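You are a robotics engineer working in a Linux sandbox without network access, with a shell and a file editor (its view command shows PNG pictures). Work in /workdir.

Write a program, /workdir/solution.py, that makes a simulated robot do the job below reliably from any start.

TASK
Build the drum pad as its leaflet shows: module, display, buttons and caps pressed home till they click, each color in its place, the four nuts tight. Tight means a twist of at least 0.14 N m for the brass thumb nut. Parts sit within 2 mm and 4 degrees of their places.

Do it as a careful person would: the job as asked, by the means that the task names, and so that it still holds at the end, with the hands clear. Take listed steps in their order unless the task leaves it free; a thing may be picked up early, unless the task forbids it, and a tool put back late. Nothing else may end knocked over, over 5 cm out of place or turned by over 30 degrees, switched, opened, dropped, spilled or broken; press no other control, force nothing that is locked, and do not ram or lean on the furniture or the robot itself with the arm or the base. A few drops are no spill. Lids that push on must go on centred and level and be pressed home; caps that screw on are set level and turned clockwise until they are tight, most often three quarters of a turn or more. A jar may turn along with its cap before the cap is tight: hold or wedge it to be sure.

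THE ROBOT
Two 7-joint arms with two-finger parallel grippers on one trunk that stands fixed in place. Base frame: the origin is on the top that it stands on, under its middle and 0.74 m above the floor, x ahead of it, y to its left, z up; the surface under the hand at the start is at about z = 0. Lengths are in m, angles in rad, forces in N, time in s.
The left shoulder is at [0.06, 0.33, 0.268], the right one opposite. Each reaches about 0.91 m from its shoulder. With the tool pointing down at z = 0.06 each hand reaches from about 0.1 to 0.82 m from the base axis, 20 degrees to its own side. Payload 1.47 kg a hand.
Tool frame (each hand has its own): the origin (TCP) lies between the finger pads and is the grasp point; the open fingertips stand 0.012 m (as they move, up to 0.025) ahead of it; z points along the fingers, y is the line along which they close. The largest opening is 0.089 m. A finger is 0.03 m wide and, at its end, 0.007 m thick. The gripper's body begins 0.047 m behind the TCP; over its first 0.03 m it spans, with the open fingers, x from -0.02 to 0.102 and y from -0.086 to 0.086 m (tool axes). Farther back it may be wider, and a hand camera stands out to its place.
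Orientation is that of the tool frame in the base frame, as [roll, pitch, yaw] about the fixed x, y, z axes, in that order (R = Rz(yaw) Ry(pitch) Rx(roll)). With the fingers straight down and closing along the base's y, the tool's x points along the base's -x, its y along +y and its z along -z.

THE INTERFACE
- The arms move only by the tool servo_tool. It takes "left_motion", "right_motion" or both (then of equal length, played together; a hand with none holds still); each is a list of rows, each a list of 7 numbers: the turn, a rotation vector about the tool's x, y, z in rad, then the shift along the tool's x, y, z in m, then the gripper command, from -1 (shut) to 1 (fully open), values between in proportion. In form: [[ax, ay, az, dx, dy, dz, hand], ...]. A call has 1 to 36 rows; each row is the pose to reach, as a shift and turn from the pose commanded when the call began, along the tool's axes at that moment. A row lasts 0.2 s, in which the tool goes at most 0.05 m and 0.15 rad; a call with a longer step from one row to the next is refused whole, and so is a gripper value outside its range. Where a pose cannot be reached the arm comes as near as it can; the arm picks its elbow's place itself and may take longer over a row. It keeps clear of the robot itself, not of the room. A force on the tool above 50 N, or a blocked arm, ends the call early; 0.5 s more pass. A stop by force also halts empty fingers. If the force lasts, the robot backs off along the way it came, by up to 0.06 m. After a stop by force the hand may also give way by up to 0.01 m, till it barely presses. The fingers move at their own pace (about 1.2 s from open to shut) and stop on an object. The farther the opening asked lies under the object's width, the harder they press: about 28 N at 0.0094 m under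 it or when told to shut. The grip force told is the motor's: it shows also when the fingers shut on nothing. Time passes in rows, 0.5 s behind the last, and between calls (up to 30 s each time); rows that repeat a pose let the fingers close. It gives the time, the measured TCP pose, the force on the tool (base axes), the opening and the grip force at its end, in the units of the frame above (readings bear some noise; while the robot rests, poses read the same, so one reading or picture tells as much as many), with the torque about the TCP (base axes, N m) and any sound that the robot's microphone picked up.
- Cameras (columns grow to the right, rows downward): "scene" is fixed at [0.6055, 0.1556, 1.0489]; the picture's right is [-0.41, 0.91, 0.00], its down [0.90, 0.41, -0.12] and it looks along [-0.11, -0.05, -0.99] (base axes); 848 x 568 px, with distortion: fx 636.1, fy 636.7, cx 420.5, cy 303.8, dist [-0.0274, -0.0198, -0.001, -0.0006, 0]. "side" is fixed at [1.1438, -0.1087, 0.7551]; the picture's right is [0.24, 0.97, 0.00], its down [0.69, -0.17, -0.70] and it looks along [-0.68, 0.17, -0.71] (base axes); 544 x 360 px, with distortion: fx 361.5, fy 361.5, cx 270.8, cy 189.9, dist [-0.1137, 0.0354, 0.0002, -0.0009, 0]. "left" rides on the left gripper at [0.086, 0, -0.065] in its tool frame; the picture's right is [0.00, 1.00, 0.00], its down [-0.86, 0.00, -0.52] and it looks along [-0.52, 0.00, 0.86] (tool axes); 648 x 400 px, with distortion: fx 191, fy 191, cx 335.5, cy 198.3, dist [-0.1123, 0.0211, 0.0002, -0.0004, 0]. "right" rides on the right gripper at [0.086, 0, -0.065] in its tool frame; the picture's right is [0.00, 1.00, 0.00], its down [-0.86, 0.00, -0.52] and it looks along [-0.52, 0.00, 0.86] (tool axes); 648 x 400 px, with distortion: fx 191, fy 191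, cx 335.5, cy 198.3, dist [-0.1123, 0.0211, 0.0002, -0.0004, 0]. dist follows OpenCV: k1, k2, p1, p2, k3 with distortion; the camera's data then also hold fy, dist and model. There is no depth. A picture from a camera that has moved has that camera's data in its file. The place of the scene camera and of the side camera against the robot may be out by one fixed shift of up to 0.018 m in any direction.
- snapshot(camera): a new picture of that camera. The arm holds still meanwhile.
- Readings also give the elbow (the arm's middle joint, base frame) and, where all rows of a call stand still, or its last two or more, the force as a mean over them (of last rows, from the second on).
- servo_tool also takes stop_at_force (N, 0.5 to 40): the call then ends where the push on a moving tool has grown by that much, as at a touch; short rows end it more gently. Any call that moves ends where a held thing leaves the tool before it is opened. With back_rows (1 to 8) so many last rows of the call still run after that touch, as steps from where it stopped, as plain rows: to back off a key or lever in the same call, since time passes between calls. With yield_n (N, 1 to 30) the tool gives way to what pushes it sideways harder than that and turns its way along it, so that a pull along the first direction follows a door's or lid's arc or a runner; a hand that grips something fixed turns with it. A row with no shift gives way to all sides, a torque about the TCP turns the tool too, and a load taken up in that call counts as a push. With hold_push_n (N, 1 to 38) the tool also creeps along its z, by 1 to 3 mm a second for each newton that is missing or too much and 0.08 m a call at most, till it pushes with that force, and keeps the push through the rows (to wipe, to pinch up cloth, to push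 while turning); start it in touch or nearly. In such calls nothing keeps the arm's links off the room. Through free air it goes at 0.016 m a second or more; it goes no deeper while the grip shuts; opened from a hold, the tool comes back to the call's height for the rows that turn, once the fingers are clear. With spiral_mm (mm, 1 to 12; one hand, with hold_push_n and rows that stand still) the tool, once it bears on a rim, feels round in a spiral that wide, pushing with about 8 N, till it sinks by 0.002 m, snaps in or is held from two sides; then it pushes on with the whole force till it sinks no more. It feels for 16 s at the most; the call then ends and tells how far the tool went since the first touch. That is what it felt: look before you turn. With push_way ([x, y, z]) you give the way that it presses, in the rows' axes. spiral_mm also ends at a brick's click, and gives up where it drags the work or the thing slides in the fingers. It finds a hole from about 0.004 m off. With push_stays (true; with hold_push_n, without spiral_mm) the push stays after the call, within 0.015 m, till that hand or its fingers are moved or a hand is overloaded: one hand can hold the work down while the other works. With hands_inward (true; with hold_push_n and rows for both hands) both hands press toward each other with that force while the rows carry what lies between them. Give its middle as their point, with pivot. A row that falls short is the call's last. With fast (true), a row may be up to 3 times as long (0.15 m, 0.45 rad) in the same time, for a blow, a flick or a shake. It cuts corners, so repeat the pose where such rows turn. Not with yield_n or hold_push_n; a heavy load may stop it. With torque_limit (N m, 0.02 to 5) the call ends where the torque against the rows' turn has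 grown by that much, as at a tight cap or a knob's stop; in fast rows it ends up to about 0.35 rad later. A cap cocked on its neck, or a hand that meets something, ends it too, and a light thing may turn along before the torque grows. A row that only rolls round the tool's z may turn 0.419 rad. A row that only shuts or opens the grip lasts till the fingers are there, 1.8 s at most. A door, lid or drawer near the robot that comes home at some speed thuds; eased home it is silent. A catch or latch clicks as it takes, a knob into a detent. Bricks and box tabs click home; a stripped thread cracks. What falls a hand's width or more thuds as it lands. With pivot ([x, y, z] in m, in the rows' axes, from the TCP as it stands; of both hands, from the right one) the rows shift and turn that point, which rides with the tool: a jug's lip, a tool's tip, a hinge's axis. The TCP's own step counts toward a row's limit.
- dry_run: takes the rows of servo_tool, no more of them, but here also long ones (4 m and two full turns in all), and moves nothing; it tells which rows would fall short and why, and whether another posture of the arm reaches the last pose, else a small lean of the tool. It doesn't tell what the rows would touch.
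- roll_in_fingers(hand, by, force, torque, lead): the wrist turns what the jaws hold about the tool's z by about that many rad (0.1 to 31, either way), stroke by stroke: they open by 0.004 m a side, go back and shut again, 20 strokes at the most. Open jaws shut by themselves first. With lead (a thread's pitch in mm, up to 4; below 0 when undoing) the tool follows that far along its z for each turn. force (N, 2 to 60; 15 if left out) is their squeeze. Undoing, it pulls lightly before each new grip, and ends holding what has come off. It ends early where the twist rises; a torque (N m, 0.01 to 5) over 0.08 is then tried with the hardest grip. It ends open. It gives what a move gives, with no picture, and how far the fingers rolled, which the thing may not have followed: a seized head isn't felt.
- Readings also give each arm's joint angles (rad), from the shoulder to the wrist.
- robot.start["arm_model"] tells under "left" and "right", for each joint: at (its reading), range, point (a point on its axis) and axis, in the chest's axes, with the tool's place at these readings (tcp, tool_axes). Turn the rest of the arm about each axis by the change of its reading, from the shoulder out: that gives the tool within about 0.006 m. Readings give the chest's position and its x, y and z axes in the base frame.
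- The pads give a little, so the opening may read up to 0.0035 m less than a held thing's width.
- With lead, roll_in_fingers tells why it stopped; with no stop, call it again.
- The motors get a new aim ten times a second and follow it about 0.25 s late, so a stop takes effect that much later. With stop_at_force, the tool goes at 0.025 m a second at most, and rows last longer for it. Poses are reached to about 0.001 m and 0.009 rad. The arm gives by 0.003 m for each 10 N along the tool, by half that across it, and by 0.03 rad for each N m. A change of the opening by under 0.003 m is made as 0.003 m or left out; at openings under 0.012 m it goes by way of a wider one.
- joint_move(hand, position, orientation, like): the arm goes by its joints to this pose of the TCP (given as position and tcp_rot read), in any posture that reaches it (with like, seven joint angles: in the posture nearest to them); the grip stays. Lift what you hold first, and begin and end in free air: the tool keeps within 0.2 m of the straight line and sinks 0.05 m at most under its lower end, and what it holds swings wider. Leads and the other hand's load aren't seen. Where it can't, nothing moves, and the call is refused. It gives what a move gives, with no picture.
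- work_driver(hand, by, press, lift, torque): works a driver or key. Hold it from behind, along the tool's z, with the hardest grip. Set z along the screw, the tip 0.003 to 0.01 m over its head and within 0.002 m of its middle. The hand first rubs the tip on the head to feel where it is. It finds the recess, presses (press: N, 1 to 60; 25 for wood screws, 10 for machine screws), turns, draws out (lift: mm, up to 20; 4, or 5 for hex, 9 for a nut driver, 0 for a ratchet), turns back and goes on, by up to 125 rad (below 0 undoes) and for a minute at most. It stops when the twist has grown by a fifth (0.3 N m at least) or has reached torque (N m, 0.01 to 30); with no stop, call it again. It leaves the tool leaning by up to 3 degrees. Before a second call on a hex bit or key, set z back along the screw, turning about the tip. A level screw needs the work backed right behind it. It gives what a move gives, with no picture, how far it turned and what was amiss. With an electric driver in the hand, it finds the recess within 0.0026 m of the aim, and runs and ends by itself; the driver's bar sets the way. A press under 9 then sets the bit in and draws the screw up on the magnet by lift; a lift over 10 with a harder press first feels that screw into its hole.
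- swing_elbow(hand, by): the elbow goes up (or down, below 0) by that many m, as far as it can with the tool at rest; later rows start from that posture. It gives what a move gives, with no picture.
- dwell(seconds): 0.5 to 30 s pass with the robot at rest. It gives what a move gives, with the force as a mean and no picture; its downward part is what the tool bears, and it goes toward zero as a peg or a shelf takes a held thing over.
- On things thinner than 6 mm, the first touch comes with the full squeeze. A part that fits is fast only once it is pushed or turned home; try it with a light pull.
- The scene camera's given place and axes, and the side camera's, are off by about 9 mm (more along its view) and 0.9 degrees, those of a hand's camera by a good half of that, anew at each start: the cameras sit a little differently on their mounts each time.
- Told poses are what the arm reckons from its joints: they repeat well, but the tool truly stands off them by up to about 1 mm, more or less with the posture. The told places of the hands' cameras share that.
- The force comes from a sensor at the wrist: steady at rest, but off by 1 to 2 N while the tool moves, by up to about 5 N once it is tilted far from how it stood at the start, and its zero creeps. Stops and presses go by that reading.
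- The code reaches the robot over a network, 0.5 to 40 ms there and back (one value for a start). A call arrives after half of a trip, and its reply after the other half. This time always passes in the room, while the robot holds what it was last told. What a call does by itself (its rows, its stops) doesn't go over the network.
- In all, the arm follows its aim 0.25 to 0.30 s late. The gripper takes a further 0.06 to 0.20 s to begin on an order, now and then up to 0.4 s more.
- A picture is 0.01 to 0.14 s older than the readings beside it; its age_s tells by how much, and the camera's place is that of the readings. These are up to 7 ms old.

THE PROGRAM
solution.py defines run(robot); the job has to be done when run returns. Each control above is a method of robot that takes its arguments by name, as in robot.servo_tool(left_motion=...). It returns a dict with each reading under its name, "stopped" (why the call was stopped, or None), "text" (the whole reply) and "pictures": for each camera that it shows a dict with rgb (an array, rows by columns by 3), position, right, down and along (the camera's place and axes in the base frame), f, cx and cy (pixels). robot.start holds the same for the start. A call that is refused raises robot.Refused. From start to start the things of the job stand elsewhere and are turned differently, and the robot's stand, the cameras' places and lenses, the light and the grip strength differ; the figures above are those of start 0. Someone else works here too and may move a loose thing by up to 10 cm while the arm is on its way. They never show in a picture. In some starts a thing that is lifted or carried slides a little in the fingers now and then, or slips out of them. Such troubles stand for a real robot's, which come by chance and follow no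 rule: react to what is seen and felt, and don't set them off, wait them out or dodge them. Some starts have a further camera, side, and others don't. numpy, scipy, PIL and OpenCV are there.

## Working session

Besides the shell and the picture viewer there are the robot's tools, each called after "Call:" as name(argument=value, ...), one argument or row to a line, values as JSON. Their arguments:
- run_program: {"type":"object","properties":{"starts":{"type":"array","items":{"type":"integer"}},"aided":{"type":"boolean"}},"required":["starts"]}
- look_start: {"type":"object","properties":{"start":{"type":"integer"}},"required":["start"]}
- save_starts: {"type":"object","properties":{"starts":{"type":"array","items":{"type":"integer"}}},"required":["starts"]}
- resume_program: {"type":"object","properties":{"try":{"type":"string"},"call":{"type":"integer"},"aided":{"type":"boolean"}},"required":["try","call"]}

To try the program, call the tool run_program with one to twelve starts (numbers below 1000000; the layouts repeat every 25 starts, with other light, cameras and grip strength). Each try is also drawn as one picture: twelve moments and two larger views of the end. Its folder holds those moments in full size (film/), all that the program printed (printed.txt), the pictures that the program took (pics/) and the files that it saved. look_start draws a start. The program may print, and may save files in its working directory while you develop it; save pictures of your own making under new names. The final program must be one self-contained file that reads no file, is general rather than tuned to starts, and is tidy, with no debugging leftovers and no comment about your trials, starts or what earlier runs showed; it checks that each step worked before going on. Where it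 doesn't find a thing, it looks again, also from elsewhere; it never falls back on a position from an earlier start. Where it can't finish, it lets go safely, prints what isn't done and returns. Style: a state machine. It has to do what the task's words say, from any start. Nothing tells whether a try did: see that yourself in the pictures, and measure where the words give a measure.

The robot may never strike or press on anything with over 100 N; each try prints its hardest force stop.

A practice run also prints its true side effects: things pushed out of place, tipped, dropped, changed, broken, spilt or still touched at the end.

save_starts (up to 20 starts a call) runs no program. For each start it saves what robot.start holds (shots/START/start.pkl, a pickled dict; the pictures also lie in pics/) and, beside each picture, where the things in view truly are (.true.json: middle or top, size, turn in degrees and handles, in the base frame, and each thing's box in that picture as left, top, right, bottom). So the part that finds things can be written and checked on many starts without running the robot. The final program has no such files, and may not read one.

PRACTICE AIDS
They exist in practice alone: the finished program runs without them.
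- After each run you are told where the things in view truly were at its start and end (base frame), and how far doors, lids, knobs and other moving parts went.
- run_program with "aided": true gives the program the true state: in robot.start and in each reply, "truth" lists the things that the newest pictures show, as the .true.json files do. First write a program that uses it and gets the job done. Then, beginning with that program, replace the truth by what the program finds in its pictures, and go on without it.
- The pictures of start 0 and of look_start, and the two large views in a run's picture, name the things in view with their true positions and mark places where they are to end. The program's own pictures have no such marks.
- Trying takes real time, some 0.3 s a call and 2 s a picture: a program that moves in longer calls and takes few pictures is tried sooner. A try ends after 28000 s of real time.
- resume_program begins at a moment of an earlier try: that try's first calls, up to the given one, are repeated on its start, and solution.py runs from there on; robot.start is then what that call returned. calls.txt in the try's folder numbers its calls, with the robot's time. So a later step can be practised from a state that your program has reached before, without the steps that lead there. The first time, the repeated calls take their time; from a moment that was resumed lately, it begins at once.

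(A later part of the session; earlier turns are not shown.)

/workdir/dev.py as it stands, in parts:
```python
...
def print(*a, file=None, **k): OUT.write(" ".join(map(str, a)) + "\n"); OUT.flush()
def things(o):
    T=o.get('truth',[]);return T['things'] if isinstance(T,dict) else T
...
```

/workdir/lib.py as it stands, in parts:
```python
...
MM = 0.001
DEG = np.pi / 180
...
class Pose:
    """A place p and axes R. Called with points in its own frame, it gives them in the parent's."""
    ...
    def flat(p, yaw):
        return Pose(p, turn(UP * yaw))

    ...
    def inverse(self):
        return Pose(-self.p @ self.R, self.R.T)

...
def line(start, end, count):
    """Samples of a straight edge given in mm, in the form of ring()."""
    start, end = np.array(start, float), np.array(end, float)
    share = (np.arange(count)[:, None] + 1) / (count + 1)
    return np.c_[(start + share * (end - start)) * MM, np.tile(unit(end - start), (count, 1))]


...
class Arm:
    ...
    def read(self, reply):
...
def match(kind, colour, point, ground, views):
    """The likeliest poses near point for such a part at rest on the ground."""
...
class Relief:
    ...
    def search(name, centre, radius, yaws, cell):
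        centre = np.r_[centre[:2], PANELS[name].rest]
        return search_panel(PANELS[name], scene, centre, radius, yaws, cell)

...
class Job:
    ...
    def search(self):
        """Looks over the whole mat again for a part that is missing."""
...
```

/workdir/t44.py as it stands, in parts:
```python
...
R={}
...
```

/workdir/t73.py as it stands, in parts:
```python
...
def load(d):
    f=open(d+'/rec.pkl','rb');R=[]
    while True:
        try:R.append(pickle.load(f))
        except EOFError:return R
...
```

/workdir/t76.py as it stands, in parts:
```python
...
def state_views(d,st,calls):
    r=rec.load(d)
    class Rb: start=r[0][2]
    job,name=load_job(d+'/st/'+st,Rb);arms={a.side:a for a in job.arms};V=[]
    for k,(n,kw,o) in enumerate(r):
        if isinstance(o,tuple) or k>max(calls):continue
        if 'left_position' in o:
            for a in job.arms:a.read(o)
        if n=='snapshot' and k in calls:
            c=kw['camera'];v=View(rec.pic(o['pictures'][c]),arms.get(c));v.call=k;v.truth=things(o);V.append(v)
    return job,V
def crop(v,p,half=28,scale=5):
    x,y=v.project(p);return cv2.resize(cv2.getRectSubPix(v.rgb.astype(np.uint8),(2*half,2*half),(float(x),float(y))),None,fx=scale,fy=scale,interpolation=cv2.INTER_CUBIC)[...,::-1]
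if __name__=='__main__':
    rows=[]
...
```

```bash
cd /workdir && cat > t86.py <<'E'
import glob,re,sys,pickle,numpy as np,rec
from lib import *
out=[]
for d in sorted(glob.glob('runs/0*_start*')):
    n=int(d[5:8])
    if n not in map(int,sys.argv[1:]):continue
    L=open(d+'/out.txt').read().splitlines()
    ev=[];kind=None;c=0
    for l in L:
        m=re.match(r'\s+#(\d+) (.*)',l)
        if m:
            c=int(m[1])
            if kind and 'look' in l:look=c;side=l.split()[-1]
            if kind and "'stop_at_force': 4" in l:touch=c
        if l.startswith('STATE'):
            kind=next((k for k in('display','module','button','nut') if k in l),None) if 'fit_part' in l else None
            if kind:at=eval(re.search(r'\(.*\)',l)[0]);hop=0;st=l.split()[1][1:];infi=None
        m=re.match(r'  in_fingers \[(.*)\]',l)
        if m:infi=[float(x) for x in m[1].split()]
        m=re.match(r'  pressed calls \d+ over floor (\S+) (\w)',l)
        if m and kind:ev.append((kind,look,side,touch,c,float(m[1]),m[2]=='T',at,hop,st,infi));hop+=1
    if not ev:continue
    f=open(d+'/rec.pkl','rb');R=[]
    while len(R)<=ev[-1][4]+1:
        try:x=pickle.load(f)
        except Exception:break
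        if isinstance(x[2],dict):x[2].pop('pictures',None)
        R.append(x)
    def tool(k,side):
        while side+'_position' not in R[k][2]:k-=1
        o=R[k][2];return Pose(o[side+'_position'],Rotation.from_euler('xyz',o[side+'_tcp_rot']).as_matrix())
    for kind,look,side,touch,c,fl,ck,at,hop,st,infi in ev:
        T=rec.things(R[look][2]);tl=tool(look,side)
        t=sorted([x for x in T if kind in x['name']],key=lambda x:np.linalg.norm(tl.p-x['centre']))
        b=[x for x in T if ('plate' if kind in('button','nut') else 'board') in x['name']]
        if not t or not b or t[0]['tilt']>8 or np.linalg.norm(tl.p-t[0]['centre'])>0.06:continue
        P=Pose.flat(t[0]['centre'],t[0]['yaw']*DEG);B=Pose.flat(b[0]['centre'],b[0]['yaw']*DEG)
        held=tl.inverse()*P
        def off(k):
            q=tool(k,side)*held;e=q.p-B((at[0]*MM,at[1]*MM,0));e[2]=0
            return np.r_[(tl.R.T@e)[:2],(B.R.T@e)[:2]]/MM
        out.append(dict(kind=kind,d=d,st=st,look=look,side=side,at=at,hop=hop,fl=fl,ck=ck,touch=off(touch),end=off(c),tilt=t[0]['tilt'],infi=infi,held=held,tl=tl,B=B,tool=tool(touch,side)))
pickle.dump(out,open('hops2.pkl','wb'))
E
OMP_NUM_THREADS=1 python3 t86.py 21 28 30; cat > t87.py <<'E'
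import pickle,numpy as np,cv2
from lib import *
o=pickle.load(open('hops2.pkl','rb'));ims=[]
for kind,lim in(('button',8),('nut',10)):
  for side in('left','right'):
    im=np.full((360,360,3),255,np.uint8)
    for g in range(-3,4):
        cv2.line(im,(180+60*g,0),(180+60*g,360),(220,)*3 if g else (120,)*3);cv2.line(im,(0,180+60*g),(360,180+60*g),(220,)*3 if g else (120,)*3)
    S=[r for r in o if r['kind']==kind and r['side']==side and r['hop']==0]
    for r in S:
        ok=r['fl']<lim
        cv2.circle(im,(int(180+60*r['touch'][0]),int(180-60*r['touch'][1])),3,(0,160,0) if ok else (0,0,255),-1)
    cv2.putText(im,kind+' '+side,(5,15),0,.5,(0,0,0));ims.append(im)
    t=np.array([r['touch'] for r in S]);print(kind,side,len(S),'miss',sum(r['fl']>=lim for r in S),t.mean(0).round(2),t.std(0).round(2))
cv2.imwrite('v/a.png',np.hstack(ims))
for r in o:
    if r['kind']=='button' and r['hop']==0 and r['fl']>=8:print(r['d'][5:].replace('_start',' '),r['st'],r['side'][0],r['at'],r['touch'].round(1)[:2],'tilt',r['tilt'],r['infi'][0],[q['fl'] for q in o if q['d']==r['d'] and q['st']==r['st']])
E
python3 t87.py
```

```text
button left 122 miss 23 [ 0.49 -0.08 -0.22 -0.37] [0.58 0.67 0.65 0.66]
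button right 86 miss 37 [ 0.73 -0.08  0.14 -0.72] [0.66 0.66 0.65 0.67]
nut left 28 miss 2 [ 0.04  0.02 -0.1  -0.11] [1.11 0.79 0.75 1.12]
nut right 78 miss 16 [ 0.33  0.22 -0.07 -0.39] [0.95 0.63 0.65 0.93]
021 70 572 l (-72, -50) [ 0.5 -0. ] tilt 1 -1.0 [27.0, 27.8, 27.3, 1.7]
021 71 742 l (-72, -50) [0.5 1.3] tilt 1 -1.1 [26.5, 28.8, 1.9]
021 71 914 l (24, -50) [ 1.6 -0.7] tilt 1 -1.1 [27.0, 27.4, 1.6]
021 71 987 r (72, -50) [ 1.3 -0.9] tilt 1 -0.6 [26.9, 28.1, 26.7, 1.6]
021 72 796 l (-72, -50) [0.6 0. ] tilt 0 -0.9 [27.6, 27.5, 1.9]
021 72 927 r (24, -50) [1.9 0.7] tilt 0 -0.8 [26.8, 28.3, 27.4, 1.8]
021 72 1000 r (72, -50) [ 0.7 -1.1] tilt 0 -0.9 [27.0, 29.0, 28.0, 2.1]
021 74 627 l (-72, -50) [1.  0.2] tilt 1 -0.3 [27.0, 27.3, 27.1, 1.1]
021 77 583 l (-72, -8) [ 0.8 -0.2] tilt 1 -0.1 [27.4, 2.3]
021 77 925 r (72, -50) [0.5 0. ] tilt 0 -0.3 [26.8, 1.9]
021 80 560 l (24, -8) [ 1.  -0.1] tilt 1 -1.1 [27.0, 1.7]
021 80 631 l (72, -8) [1.8 0.3] tilt 1 -1.4 [26.5, 27.5, 1.5]
021 80 699 l (-72, -50) [ 0.8 -0.3] tilt 0 -1.5 [27.6, 27.1, 27.4, 1.8]
021 80 794 l (-24, -50) [2.5 1.3] tilt 1 -1.5 [27.3, 28.4, 27.7, 1.3]
021 80 869 l (24, -50) [0.8 0.5] tilt 0 -0.8 [27.8, 27.7, 1.7]
021 81 747 l (-24, -8) [ 1.3 -1.3] tilt 0 -1.1 [28.0, 27.5, 1.4]
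021 81 873 l (-72, -50) [0.  0.6] tilt 0 -0.5 [28.0, 28.8, 2.0]
021 81 948 r (-24, -50) [ 0.9 -0.1] tilt 1 -0.6 [26.6, 28.6, 27.9, 1.6]
021 84 769 r (24, -50) [0.5 1. ] tilt 0 -0.7 [26.4, 28.2, 1.4]
021 92 559 l (-24, -8) [0.1 0.1] tilt 0 -0.6 [26.7, 28.1, 26.9, 1.7]
021 92 816 l (24, -50) [ 0.7 -0.3] tilt 0 -0.3 [27.0, 27.2, 26.6, 1.8]
028 102 673 l (-24, -8) [1.1 0.4] tilt 1 -0.7 [26.9, 27.8, 1.4]
028 102 781 r (72, -8) [ 1.1 -1. ] tilt 0 -1.0 [26.4, 28.0, 26.0, 2.7]
028 102 949 r (-24, -50) [1.7 0.5] tilt 0 -0.7 [27.1, 28.0, 1.6]
028 102 1070 r (72, -50) [1.5 0.5] tilt 1 -0.5 [27.0, 26.8, 27.8, 1.5]
028 103 589 l (-24, -50) [0.1 0. ] tilt 0 -0.8 [26.9, 1.5]
028 103 706 r (72, -50) [ 1.5 -0.3] tilt 0 -0.3 [26.5, 28.5, 27.1, 2.0]
028 111 475 r (-72, -8) [0.2 0. ] tilt 0 -0.9 [26.6, 28.2, 27.2, 1.7]
028 111 548 l (24, -8) [1.1 0.3] tilt 1 -0.9 [26.9, 27.6, 27.3, 1.9]
028 112 619 r (-24, -8) [0.9 0.3] tilt 1 -0.2 [27.0, 27.9, 1.9]
028 112 747 r (72, -8) [ 1.3 -0.5] tilt 0 -0.6 [26.6, 27.2, 1.6]
028 112 812 r (-72, -50) [ 0.8 -0.6] tilt 1 -0.8 [27.0, 27.7, 1.8]
028 112 961 r (-24, -50) [ 1.  -1.1] tilt 1 -0.1 [27.2, 28.7, 26.8, 1.4]
028 112 1035 r (24, -50) [ 2.8 -1.4] tilt 1 -1.1 [26.6, 26.7, 26.0, 1.4]
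028 113 660 r (-24, -50) [ 1.5 -0.1] tilt 1 -0.5 [27.6, 28.6, 1.5]
028 113 780 r (72, -50) [ 1.  -0.1] tilt 0 -0.5 [26.9, 27.4, 26.2, 1.7]
028 114 631 r (72, -8) [-0.5  0.1] tilt 1 -0.6 [27.2, 27.5, 2.0]
028 114 836 r (24, -50) [ 1.  -0.5] tilt 0 -0.6 [27.7, 28.9, 28.1, 27.1, 1.7]
028 117 757 r (-72, -50) [ 0.6 -0.8] tilt 1 -0.6 [26.9, 27.5, 1.6]
028 117 929 r (24, -50) [ 1.2 -0.4] tilt 0 -1.1 [27.1, 27.8, 26.8, 1.3]
028 118 588 l (-72, -8) [0.7 0.9] tilt 0 -0.8 [27.3, 28.1, 27.5, 1.5]
028 118 655 l (-24, -8) [1.4 0.1] tilt 0 0.1 [27.9, 28.7, 28.1, 2.7]
028 118 884 r (24, -50) [ 2.1 -0.2] tilt 1 -0.4 [27.1, 27.3, 1.5]
030 127 780 r (72, -8) [0.4 0.4] tilt 0 -1.0 [27.6, 27.9, 26.9, 1.9]
030 127 890 r (-24, -50) [ 0.7 -0.3] tilt 0 -0.8 [28.0, 28.5, 1.7]
030 127 951 r (24, -50) [ 0.5 -0.9] tilt 0 -0.6 [27.0, 28.9, 27.5, 1.5]
030 202 538 l (-24, -8) [-0.2 -0.1] tilt 1 -0.4 [26.7, 27.8, 27.2, 1.3]
030 202 705 r (-72, -50) [ 0.1 -0.3] tilt 0 -0.4 [27.0, 27.7, 1.6]
030 202 769 r (-24, -50) [ 0.2 -1.2] tilt 0 -0.5 [27.1, 27.9, 26.8, 2.7]
030 202 854 r (24, -50) [ 1.4 -0.2] tilt 0 -0.2 [27.3, 28.8, 26.8, 1.8]
030 202 932 r (72, -50) [0.6 1. ] tilt 1 -0.9 [27.3, 28.6, 27.0, 26.6, 1.5]
030 214 549 r (24, -8) [1.  0.9] tilt 1 -0.6 [27.5, 28.0, 27.3, 1.6]
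030 214 625 r (72, -8) [1.5 0.8] tilt 1 -0.7 [26.6, 26.8, 1.5]
030 214 689 r (-72, -50) [1.  0.6] tilt 1 -0.0 [27.5, 27.2, 1.9]
030 214 755 r (-24, -50) [ 0.7 -0.6] tilt 0 -0.9 [26.8, 27.9, 27.5, 1.9]
030 214 835 r (24, -50) [0.6 1. ] tilt 0 -0.2 [27.3, 1.6]
030 215 755 l (24, -50) [ 1.  -0.9] tilt 1 -0.5 [27.4, 28.9, 1.7]
030 218 747 r (24, -50) [ 1.5 -0.5] tilt 1 -1.0 [26.8, 28.8, 27.1, 1.8]
030 221 648 l (24, -8) [ 1.4 -0.9] tilt 1 -1.7 [26.6, 27.9, 27.0, 1.1]
030 221 926 r (72, -50) [ 1.6 -0.8] tilt 1 -1.5 [26.7, 28.1, 26.7, 1.4]
```

View /workdir/v/a.png

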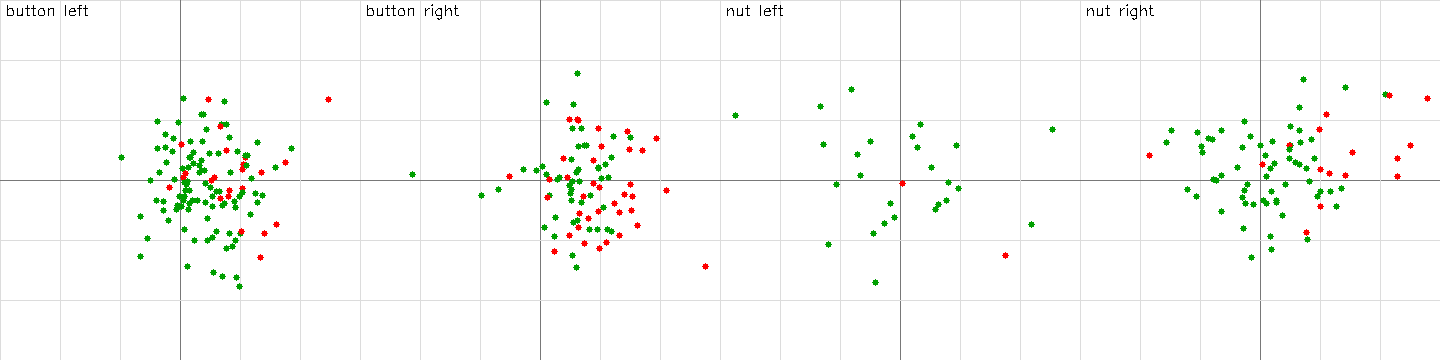

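```bash
cd /workdir && cat > t88.py <<'E'
import pickle,numpy as np
o=pickle.load(open('hops2.pkl','rb'))
for kind in('module','display','nut','button'):
    S=[r for r in o if r['kind']==kind and r['hop']==0 and abs(r['touch'][0])<4]
    x=np.array([r['touch'][0] for r in S]);y=np.array([r['touch'][1] for r in S]);c=np.array([r['infi'][0] for r in S])
    A=np.c_[np.ones(len(c)),c];k=np.linalg.lstsq(A,x,rcond=None)[0]
    print(kind,len(S),'corr %.2f±%.2f'%(c.mean(),c.std()),'touch x %.2f±%.2f y %.2f±%.2f'%(x.mean(),x.std(),y.mean(),y.std()),'without %.2f±%.2f'%((x+c).mean(),(x+c).std()),'fit',k.round(2),'res %.2f'%(x-A@k).std(),'held z %.2f'%(1000*np.mean([r['held'].p[2] for r in S])))
E
python3 t88.py; grep -h "  held" runs/030_*/out.txt | head -0; python3 - <<'E'
import re,glob,numpy as np,collections
D=collections.defaultdict(list)
for f in glob.glob('/workdir/runs/0[23][018]_start*/out.txt'):
    k=None
    for l in open(f):
        if l.startswith('STATE'):k=next((k for k in('display','module','button','nut','cap') if k in l),None) if 'fit_part' in l else None
        m=re.match(r'  held \[(.*?)\] \[.*?\] ERR \[(.*?)\]',l)
        if m and k:D[k].append([*map(float,m[1].split()),*map(float,m[2].split())])
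for k,v in D.items():v=np.array(v);print(k,len(v),np.median(v,0).round(2),v.std(0).round(2))
E
sed -n 1,256p src/c_view.py | sed -n '1,130p'
```

```text
module 32 corr -0.02±0.41 touch x -0.05±0.60 y 0.04±0.53 without -0.06±0.64 fit [-0.05 -0.32] res 0.58 held z 21.57
display 29 corr -0.27±0.30 touch x 0.45±0.60 y 0.04±0.65 without 0.18±0.64 fit [ 0.4  -0.18] res 0.60 held z 24.56
nut 106 corr -0.33±0.48 touch x 0.26±1.00 y 0.16±0.68 without -0.08±1.07 fit [ 0.19 -0.19] res 1.00 held z 21.63
button 208 corr -0.64±0.50 touch x 0.59±0.63 y -0.08±0.67 without -0.06±0.64 fit [ 0.29 -0.46] res 0.58 held z 37.26
module 32 [-8.000e-02  1.000e-02  2.233e+01  3.000e-02  1.800e-01 -3.000e-01] [0.44 0.   0.47 0.36 0.6  0.31]
display 31 [-3.800e-01  0.000e+00  2.517e+01 -1.600e-01 -4.000e-02  1.000e-02] [0.42 0.01 0.42 0.84 0.35 0.37]
nut 106 [-2.600e-01  1.000e-02  2.226e+01 -3.700e-01 -6.000e-02 -1.000e-01] [0.55 0.01 0.35 0.5  0.57 0.44]
button 208 [-0.66  0.   38.02 -0.41  0.16 -0.16] [0.58 0.01 0.33 0.62 0.61 0.54]
# ------------------------------------------------------------------------------------------------
# Pictures
# ------------------------------------------------------------------------------------------------

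class View:
    """A picture with its camera. A hand camera's place follows from the tool's and its mount."""

    def __init__(self, picture, arm=None):
        self.rgb = np.asarray(picture["rgb"], np.float32)
        self.focus = np.array([picture["f"], picture.get("fy", picture["f"])])
        self.middle = np.array([picture["cx"], picture["cy"]])
        self.lens = np.array(picture.get("dist", np.zeros(5)), float)
        self.told = Pose(picture["position"],
                         np.stack([picture[k] for k in ("right", "down", "along")], 1))
        self.arm, self.reading = arm, arm.reading if arm else None
        self.boxes = hand_boxes(arm.opening)[:7] if arm else []
        self.tints = self.shade = self.fields = None
        self.mask_hand()

    def mask_hand(self):
        clear = np.ones(self.rgb.shape[:2], np.uint8)
        for low, high in self.boxes:
            corners = self.project(self.tool(box_points(low, high, 0.02)))
            cv2.fillConvexPoly(clear, cv2.convexHull(corners.astype(np.int32)), 0)
        self.clear = cv2.erode(clear, np.ones((5, 5)), borderValue=0)

    @property
    def tool(self):
        return self.reading.shifted(self.arm.bias)

    def in_tool_frame(self):
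        view = copy.copy(self)
        view.reading = Pose(-self.arm.bias)
        return view

    def hide(self, points):
        """Leaves out what these points cover."""
        pixels = self.project(points).astype(np.int32)
        cv2.fillConvexPoly(self.clear, cv2.convexHull(pixels), 0)
        self.clear = cv2.erode(self.clear, np.ones((3, 3)))

    @property
    def camera(self):
        return self.tool * self.arm.mount if self.arm else self.told

    def project(self, points, camera=None):
        local = (camera or self.camera).local(points)
        flat = local[..., :2] / np.maximum(local[..., 2:], 1e-3)
        flat = flat / np.maximum(np.linalg.norm(flat, axis=-1, keepdims=True) / 3, 1)
        return self._distort(flat) * self.focus + self.middle

    def _distort(self, flat):
        k1, k2, p1, p2, k3 = self.lens
        x, y = flat[..., 0], flat[..., 1]
        r2 = x * x + y * y
        gain = 1 + r2 * (k1 + r2 * (k2 + r2 * k3))
        return np.stack([x * gain + 2 * p1 * x * y + p2 * (r2 + 2 * x * x),
                         y * gain + 2 * p2 * x * y + p1 * (r2 + 2 * y * y)], -1)

    def sample(self, pixels, layer=None):
        """Values of the picture, or of a layer of its size, at pixels of any shape."""
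        layer = self.rgb if layer is None else layer
        flat = np.asarray(pixels, np.float32).reshape(-1, 2)
        padded = np.resize(flat, (len(flat) // 512 + 1, 512, 2))
        values = cv2.remap(layer, padded, None, cv2.INTER_LINEAR)
        values = values.reshape(-1, *layer.shape[2:])[:len(flat)]
        return values.reshape(np.shape(pixels)[:-1] + layer.shape[2:])

    def tint(self, pixels, colour):
        """How much these pixels have that colour, from 0 to 1."""
        return self.sample(pixels, self.tints[colour]) / np.float32(255)

    def sees(self, points):
        """Whether points lie in the useful part of the picture and not behind the hand."""
        ahead = unit(self.camera.local(points))[..., 2] > 0.52
        return ahead & (self.sample(self.project(points), self.clear) > 0)

    def trace(self, edges, reach, masked=True):
        """For edge samples, the nearby picture edge: its pixel, the normal, whether it's found."""
        points = edges[:, :3]
        pixels = self.project(points)
        along = unit(self.project(points + edges[:, 3:] * 1e-4) - pixels)
        normal = along[:, ::-1] * [1, -1]
        steps = np.arange(-reach - 1, reach + 1.01, 0.5)
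        comb = pixels[:, None] + steps[:, None] * normal[:, None]
        profile = sum(self.sample(comb + k * along[:, None]) for k in (-1, 0, 1)) / 3
        slope = np.linalg.norm(profile[:, 2:] - profile[:, :-2], axis=2)
        steps = steps[2:-2]
        before, here, after = slope[:, :-2], slope[:, 1:-1], slope[:, 2:]
        merit = here * (here >= before) * (here >= after) * np.exp(-0.5 * (steps / reach) ** 2)
        best = (np.arange(len(points)), merit.argmax(1))
        bend = np.minimum(before[best] - 2 * here[best] + after[best], -1e-3)
        offset = steps[best[1]] + np.clip(0.25 * (before[best] - after[best]) / bend, -0.5, 0.5)
        found = (merit[best] > 3.5) & (self.sees(points) | (not masked))
        return pixels + offset[:, None] * normal, normal, found


def ground_grid(centre, half, cell, z):
    """Points of a level square grid; x grows with the columns and y with the rows."""
    ticks = np.arange(-int(half / cell), int(half / cell) + 1) * cell
    x, y = np.meshgrid(centre[0] + ticks, centre[1] + ticks)
    return np.stack([x, y, np.full_like(x, z)], -1)


def edge_field(view, grid):
    """Edges of the picture laid onto a grid, as cosine and sine of twice their direction."""
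    top = view.sample(view.project(grid))
    top = np.log(cv2.GaussianBlur(top, (0, 0), 0.7) + 25)
    dx, dy = (cv2.Sobel(top, -1, *order, scale=1 / 8) for order in ((1, 0), (0, 1)))
    field = np.stack([(dy * dy - dx * dx).sum(2), -2 * (dx * dy).sum(2)], -1)
    field /= np.linalg.norm(field, axis=2, keepdims=True) + 0.05 ** 2
    seen = cv2.erode(view.sees(grid).astype(np.uint8), np.ones((3, 3)))
    return cv2.GaussianBlur(field * seen[..., None], (0, 0), 0.7)


def search_panel(panel, view, centre, radius, yaws, cell):
    """The level pose at centre's height, within radius and at one of yaws, that suits best."""
    margin = int(np.hypot(*panel.size) / 2 / cell) + 2
    half = (int(radius / cell) + margin + 0.5) * cell
    layers = [(edge_field(view, ground_grid(centre, half, cell, centre[2] + z)),
               panel.edges[np.isclose(panel.edges[:, 2], z)]) for z in np.unique(panel.edges[:, 2])]
    grid = ground_grid(centre, half, cell, centre[2])
    tint = np.where(view.sees(grid), panel.tint(view.sample(view.project(grid))), 0.3)
    size = len(grid) - 2 * margin

    def gathered(layer, points, pose):
        cells = np.round(pose(points)[:, :2] / cell).astype(int) + margin
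        return (layer[row:row + size, column:column + size] for column, row in cells)

    best, best_score = None, -np.inf
```

```bash
cd /workdir && cat > t89.py <<'E'
exec(open('t76.py').read().split("if __name__")[0])
import os
d='runs/030_start217';print(sorted(int(f.split('_')[0]) for f in os.listdir(d+'/st') if 'inspect' in f))
r=rec.load(d);calls=[k for k,x in enumerate(r) if x[0]=='snapshot' and x[1]['camera']!='scene' and (98<k<108 or 168<k<256)]
job,V=state_views(d,'97_inspect.pkl',calls);T=[]
for v in V:
    t=[x for x in v.truth if 'display' in x['name']]
    if not t:continue
    c=crop(v,np.array(t[0]['centre']),36,3).copy();cv2.putText(c,'%d t%d'%(v.call,t[0]['tilt']),(3,14),0,.5,(0,0,255));T.append(c)
T+=[0*T[0]]*(-len(T)%7)
cv2.imwrite('v/a.png',np.vstack([np.hstack(T[i:i+7]) for i in range(0,len(T),7)]))
print(t)
E
OMP_NUM_THREADS=1 python3 t89.py
```

```text
[56, 82, 97, 167, 177, 187, 204, 214, 226, 241, 465, 474, 517, 538, 542]
[{'name': 'round display', 'centre': [0.436, -0.111, 0.091], 'size': [0.03, 0.03, 0.02], 'yaw': -79.0, 'tilt': 179, 'foot_top_z': [0.08, 0.101]}]
```

View /workdir/v/a.png

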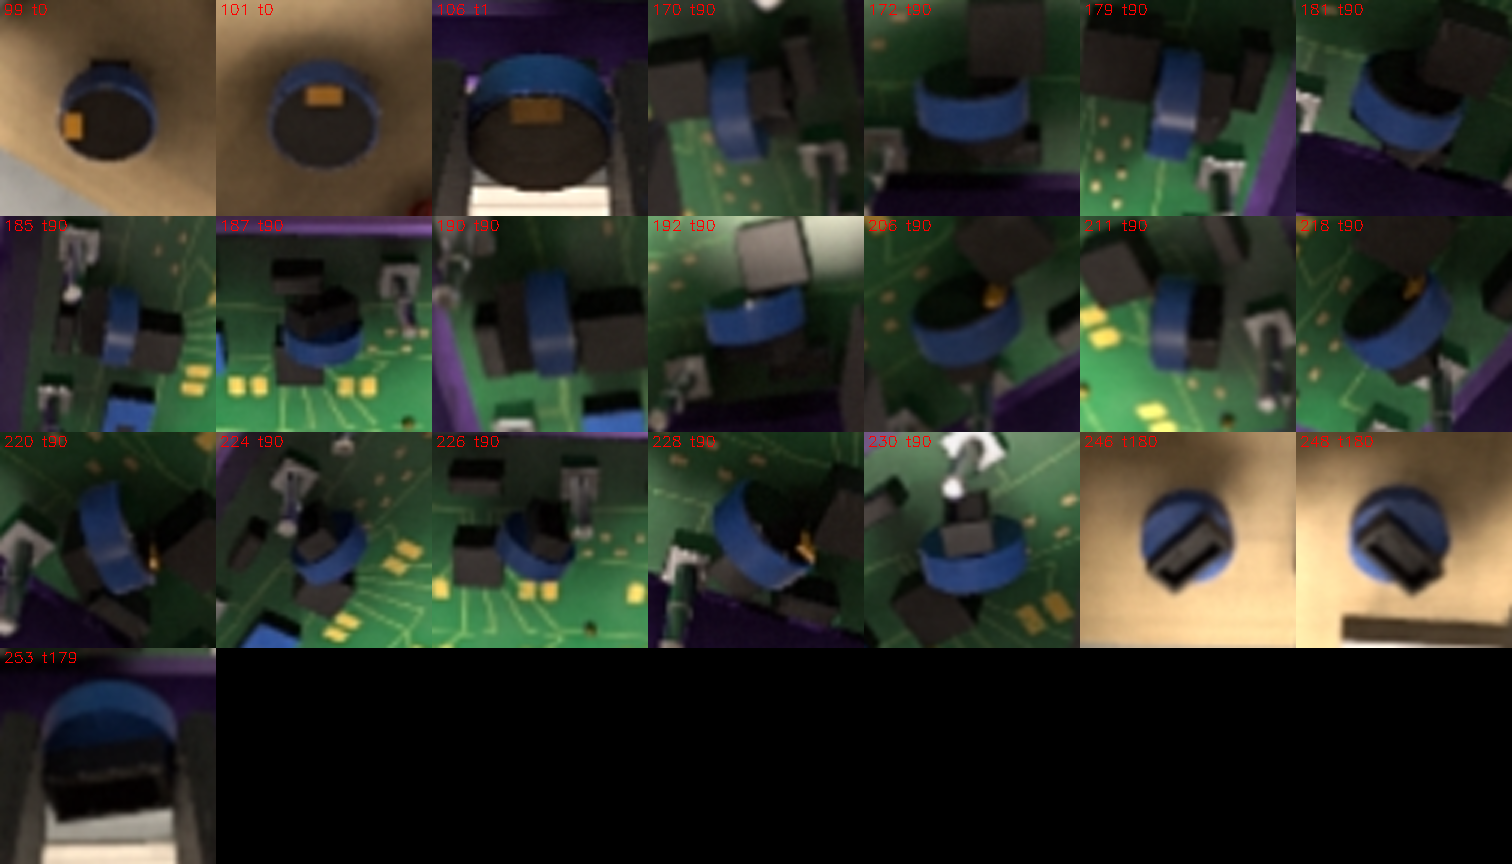

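```bash
cd /workdir
cp -r src src_c11a; sed -n '200,290p' src/g_plan.py; sed -n '/def find_parts/,$p' src/f_bench.py; cat e3.py ed.py
```

```text
            cost[these] += cramped(hand_room(relief, tools[these], width + 2 * GAP))
        costs = np.array([self.access(arm, tools, relief, cost) for arm in self.arms])
        axis = part.pose.axis @ tools.R
        endwise = np.abs(axis[:, 1]) > 0.9
        skin, hand = part.skin, hand_skin(round(FITS[part.kind].width, 3))
        lying = {"button": 84, "cap": 90, "nut": 90}.get(part.kind, 0) * DEG
        options = []
        for tilt in (0, lying, -lying) if lying and part.pose.tilt > 45 * DEG else (0,):
            wanted = np.where(endwise, 0, wrap(np.arctan2(axis[:, 0], -axis[:, 2]) - tilt))
            lean = np.clip(wanted, *LEANS)
            rest = np.abs(wanted - lean) / DEG / (12 if part.kind == "button" else 24)
            up = np.c_[np.sin(lean), 0 * lean, -np.cos(lean)]
            turned_up = np.einsum("nij,nj->ni", tools.R, up)
            foot = (skin @ turned_up.T).min(0) - (tools.p * turned_up).sum(1)
            drop = np.maximum(foot - (hand @ up.T).min(0) + 1.5 * MM, 0)
            extra = 20 * bool(tilt) + 25 * endwise + 3 * rest ** 2 + drop / MM + 0.5 * np.abs(lean)
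            extra[(rest >= 1) | (drop >= 3 * MM) | (rest > 0) & (lying == 0)] = np.inf
            options += [(cost[k] + extra[k], arm, k, tilt, lean[k], drop[k] - foot[k])
                        for arm, cost in zip(self.arms, costs)
                        for k in np.flatnonzero(np.isfinite(cost + extra))]
        best, tried = None, set()
        for cost, arm, k, tilt, lean, height in sorted(options, key=lambda option: option[0]):
            if best and cost + 6 > best.cost:
                break
            if (arm, tilt, round(lean / 0.15)) not in tried:
                tried.add((arm, tilt, round(lean / 0.15)))
                plan = Plan(arm, tools[k], None, widths[k] + 2 * GAP, cost + 4, False)
                held = part.at(tools[k].inverse() * part.pose)
                self.find_spot(plan, held, lean, height, relief, fitters)
                best = cheapest([best, plan])
        return best

    def clearing(self, part):
        """The neighbour that is most easily taken out of the part's way, and the plan for that."""
        plans = {self.staging(other, self.bench.obstacles(other), []): other
                 for other in self.bench.loose
                 if other is not part and apart(other.pose.p, part.pose.p) < 0.055}
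        plan = cheapest(plans)
        return plan and plans[plan], plan

    def set_aside(self, arm, held, opening):
        """A plan to put down the part that the arm holds at the pose held."""
        lean = np.clip(np.arctan2(held.pose.axis[0], -held.pose.axis[2]), *LEANS)
        skin = np.vstack([held.skin, hand_skin(round(opening, 3))])
        height = -(skin @ pointing(0, lean)[2]).min()
        plan = Plan(arm, arm.aim, None, opening, 0, False)
        self.find_spot(plan, held, lean, height + 1.5 * MM, self.bench.obstacles(), [arm])
        return cheapest([plan])

    def find_spot(self, plan, held, lean, height, relief, fitters):
        """Completes a plan with a free place on the mat, where the tool stands so high over it."""
        u, v = combinations(np.arange(-0.39, 0.391, 0.03), np.arange(-0.15, 0.081, 0.025))
        spots = self.bench.mat(np.c_[u, v, 0 * u])
        patch = np.vstack([ring(0, 0, 0, r, 1 + r // 2)[:, :3] for r in (0, 12, 24, 34)])
        spots = spots[(relief.widened(8)(spots[:, None] + patch) < MAT + MM).all(1)]
        spot, yaw = combinations(range(len(spots)), np.arange(0, 360, 45) * DEG)
        room = hand_room(relief, Poses(spots[spot], pointing(yaw)).raised(0.035), 0.04)
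        hemmed_in = (np.bincount(spot, room < 5, len(spots)) > 0) & bool(held.shape.box)
        spot, twist = combinations(range(len(spots)), np.arange(-165, 166, 15) * DEG)
        spots = spots[spot]
        axes = pointing(plan.arm.azimuth(spots) + twist, lean)
        tools = Poses((spots - axes @ held.pose.p) * [1, 1, 0], axes).raised(MAT + height)
        top = axes @ held.pose.axis
        handy = [(np.abs(apart(spots, arm.shoulder) - 0.44) < 0.17)
                 & ((top[:, 2] > 0.7) | (np.abs(wrap(heading(top) - arm.azimuth(spots))) < 2.2))
                 for arm in fitters or self.arms]
        cost = (cramped(hand_room(relief, tools, plan.opening)) * 2 + 8 * ~np.any(handy, 0)
                + 4 * hemmed_in[spot] + 3 * apart(spots, plan.pick.p)
                + ramp(self.bench.mat.local(spots)[:, 1], -0.05, -0.15))
        cost = self.access(plan.arm, tools, relief, cost)
        plan.cost += cost.min(initial=np.inf)
        if np.isfinite(plan.cost):
            plan.put = tools[cost.argmin()]


class Plan:
    """An arm takes a thing at the tool pose pick, and at put fits it (final) or sets it down."""

    def __init__(self, arm, pick, put, opening, cost, final):
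        self.arm, self.pick, self.put, self.opening = arm, pick, put, opening
        self.cost, self.final = cost, final


def cheapest(plans):
    return min((plan for plan in plans if plan and np.isfinite(plan.cost)),
               key=lambda plan: plan.cost, default=None)


    def find_parts(self, views, centre, radius, lost=None, steps=(), laid=None):
        """The loose parts within radius of centre.

        One of the colour lost may also lie on a panel, or stand in the seat of one of the steps.
        laid is a part as the hand has laid it down there.
        """
        seats = [(step.kind, self.case * step.place) for step in steps]
        grid = ground_grid(centre, radius + 0.05, 3 * MM, 0)
        grid[..., 2] = self.ground.widened(-4)(grid) + 9 * MM
        found = [part.at(self.case * part.pose) for part in self.fitted]
        for _, colour, point in blobs(views, grid, 3 * MM):
            u, v, _ = self.mat.local(point)
            taken = any(np.linalg.norm(part.skin - point, axis=1).min() < 0.009
                        for part in found if part.colour == colour)
            built_on = self.ground(point) > MAT + MM or any(
                PANELS[name].covers(pose, point, 4 * MM) for name, pose in self.panels.items())
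            on_table = abs(u) <= 0.58 and -0.26 < v < 0.24 and point[2] <= 0.075
            if (taken or not on_table or apart(point, centre) > radius + 0.02
                    or (built_on and colour != lost)):
                continue
            shown = self.showing(views, point)
            part = len(shown) > 1 and identify(colour, point, self.ground, shown, seats, laid)
            if part and part.score > 0.27:
                found.append(part)
        kept = found[:len(self.fitted)]
        for part in sorted(found[len(kept):], key=lambda part: -part.score):
            if all(np.linalg.norm(part.pose.p - other.pose.p) > 0.016 for other in kept):
                kept.append(part)
        return [part for part in kept[len(self.fitted):] if apart(part.pose.p, centre) < radius]


def PREP(job):
    rng=np.random.default_rng(int(abs(job.robot.start['left_position'][0]*1e4+job.robot.start['pictures']['scene']['f']*100)))
    job.todo=[job.todo[0],job.todo[3]];left={'board':2,'plate':3};f=Job.fit_panel
    def fit_panel(job):
        k=job.step.kind;arm=job.arm
        if not left[k]:return f(job)
        left[k]-=1;job.setbacks=job.states=0
        c=job.bench.case;s=rng.choice([rng.uniform(0,.12),rng.uniform(.1,.8)],p=[.35,.65])
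        p=c.p+s*(job.bench.rests[k].p-c.p)+c.R[:,1]*rng.uniform(-.04,.03)
        goal=Pose.flat(p,c.yaw+rng.uniform(-18,18)*DEG).at_height(.088)
        job.travel(goal*job.held.inverse());arm.open_to(job.width+2*GAP);arm.lift(.04);arm.open_to(0)
        log('DROP',k,'share %.2f'%s);raise Setback('dropped on purpose')
    Job.fit_panel=fit_panel
    g=Bench.measure_fallen
    def measure_fallen(b,name,views):
        t=time.process_time()
        try:g(b,name,views)
        finally:log('  FALLEN',name,versus(job.robot,b.panels[name],name) or 'FAR','way',b.in_the_way(name),'cpu %.0f'%(time.process_time()-t))
    Bench.measure_fallen=measure_fallen
STOP=lambda job,name: job.robot.clock>900
def sub(f,a,b,n=1):
    f=f if '/' in f or f.endswith('.py') else __import__('glob').glob('src/'+f+'_*')[0]
    s=open(f).read();assert s.count(a)>=1,(f,a);open(f,'w').write(s.replace(a,b) if n==0 else s.replace(a,b,n))
def between(f,a,b,new):
    f=f if '/' in f or f.endswith('.py') else __import__('glob').glob('src/'+f+'_*')[0]
    s=open(f).read();i=s.index(a);j=s.index(b,i+1);open(f,'w').write(s[:i]+new+s[j:])
```

```bash
cd /workdir && python3 - <<'E'
import re,glob,numpy as np,collections
D=collections.defaultdict(list)
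for f in glob.glob('/workdir/runs/0[23][018]_start*/out.txt'):
    k=None
    for l in open(f):
        if l.startswith('STATE'):k=next((k for k in('display','module','button','nut','cap') if k in l),None) if 'fit_part' in l else None;first=True;n=0
        m=re.match(r'  in_fingers \[(.*?)\]',l)
        if m and k:D[k].append(float(m[1].split()[0]))
        if k=='cap' and l.startswith('  pressed'):n+=1;D['caphop'].append(n>1)
for k,v in D.items():v=np.array(v,float);print(k,len(v),np.median(v).round(2),v.mean().round(2),v.std().round(2))
E
cat mk77.py t77.py; sed -n '/^def ring/,/^def box_points/p' src/a_geometry.py; sed -n '/^def frame/,/^def /p' src/a_geometry.py | head -12
```

```text
module 34 -0.05 0.14 0.72
display 33 -0.2 -0.18 0.87
nut 106 -0.3 -0.33 0.48
button 208 -0.7 -0.64 0.5
cap 106 0.0 -0.05 0.48
caphop 105 0.0 0.01 0.1
# dataset of nut/cap inspections -> insp.pkl (small crops are not used: whole pictures as png)
exec(open('t76.py').read().split("if __name__")[0])
import glob,re
out=[]
for d in sorted(glob.glob('runs/0*_start*')):
    if int(d[5:8]) not in (19,21,28):continue
    S=sorted((int(f.split('_')[0]),f) for f in os.listdir(d+'/st'))
    r=rec.load(d)
    class Rb: start=r[0][2]
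    L=open(d+'/out.txt').read().split('STATE ')[1:]
    for blk in L:
        w=blk.split('\n')[0].split()
        if w[2]!='inspect' or not ('nut' in w or 'cap' in w):continue
        m=re.search(r'part sc ([\d.]+) lead ([-\d.]+) tilt (\d+)',blk)
        if not m or 'cap' in w and int(m[3])<20:continue
        calls=[int(x) for x in re.findall(r'#(\d+) look',blk)]
        n=int(w[0][1:]);blob=open(d+'/st/%d_inspect.pkl'%n,'rb').read()
        pics=[(k,r[k][1]['camera'],r[k][2],next(r[j][2] for j in range(k,0,-1) if not isinstance(r[j][2],tuple) and 'left_position' in r[j][2])) for k in calls]
        out.append(dict(d=d,n=n,kind='nut' if 'nut' in w else 'cap',pics=pics,log=m.groups(),start={k:v for k,v in Rb.start.items() if k!='pictures'}))
pickle.dump(out,open('insp.pkl','wb'));print(len(out),sum(o['kind']=='cap' for o in out))
exec(open('t76.py').read().split("\nif __name__")[0])
D=pickle.load(open('insp.pkl','rb'))
def case(o,upto=9):
    class Rb: start=o['start']
    job,_=load_job(o['d']+'/st/%d_inspect.pkl'%o['n'],Rb);arms={a.side:a for a in job.arms};V=[]
    for k,c,rep,rd in o['pics'][:upto]:
        for a in job.arms:a.read(rd)
        v=View(rec.pic(rep['pictures'][c]),arms[c]);v.truth=things(rep);V.append(job.bench.paint(v))
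    T=[t for v in V for t in v.truth if 'nut' in t['name']]
    t=min(T,key=lambda t:np.linalg.norm(job.part.pose.p-t['centre'])) if T and o['kind']=='nut' else None
    if t and np.linalg.norm(job.part.pose.p-t['centre'])>0.05:t=None
    return job,V,t
if __name__=='__main__':
    for o in D:
        if o['kind']!='nut' or not 30<int(o['log'][2])<150:continue
        job,V,t=case(o)
        if not t:continue
        p=np.array(t['centre']);fits=match('nut','brass',p,job.bench.ground,job.bench.showing(V,p))
        fits=sorted([f for f in fits if 45<f.pose.tilt/DEG<135],key=lambda f:-f.score)
        print(o['d'][5:],o['n'],len(V),t['yaw'],[(round(f.score,2),int(heading(f.pose.axis)/DEG),round(float((f.pose.p-p)@f.pose.axis/MM),1)) for f in fits[:3]],[int(abs(unit(v.camera.p-p)@fits[0].pose.axis)*100) for v in V])
def ring(u, v, z, radius, count):
    """Samples of a level circle given in mm: rows of a point (m) and the tangent there."""
    a = (np.arange(count) + 0.5) * 2 * np.pi / count
    points = np.c_[u + radius * np.cos(a), v + radius * np.sin(a), np.full(count, z)]
    return np.c_[points * MM, -np.sin(a), np.cos(a), np.zeros(count)]


def around(radius, count):
    """The origin, then points on a level circle about it whose radius is given in mm."""
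    return np.r_[[np.zeros(3)], ring(0, 0, 0, radius, count)[:, :3]]


def line(start, end, count):
    """Samples of a straight edge given in mm, in the form of ring()."""
    start, end = np.array(start, float), np.array(end, float)
    share = (np.arange(count)[:, None] + 1) / (count + 1)
    return np.c_[(start + share * (end - start)) * MM, np.tile(unit(end - start), (count, 1))]


def frame(u, v, z, width, depth, across, along):
    """Samples of a level rectangle given in mm, in the form of ring()."""
    corners = [(u + i * width / 2, v + j * depth / 2, z)
               for i, j in ((-1, -1), (1, -1), (1, 1), (-1, 1))]
    return np.vstack([line(corners[k], corners[(k + 1) % 4], (across, along)[k % 2])
                      for k in range(4)])


def placed(edges, pose):
    return np.c_[pose(edges[:, :3]), edges[:, 3:] @ pose.R.T]


def box_points(low, high, spacing):
def frame(u, v, z, width, depth, across, along):
    """Samples of a level rectangle given in mm, in the form of ring()."""
    corners = [(u + i * width / 2, v + j * depth / 2, z)
               for i, j in ((-1, -1), (1, -1), (1, 1), (-1, 1))]
    return np.vstack([line(corners[k], corners[(k + 1) % 4], (across, along)[k % 2])
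                      for k in range(4)])


def placed(edges, pose):
```

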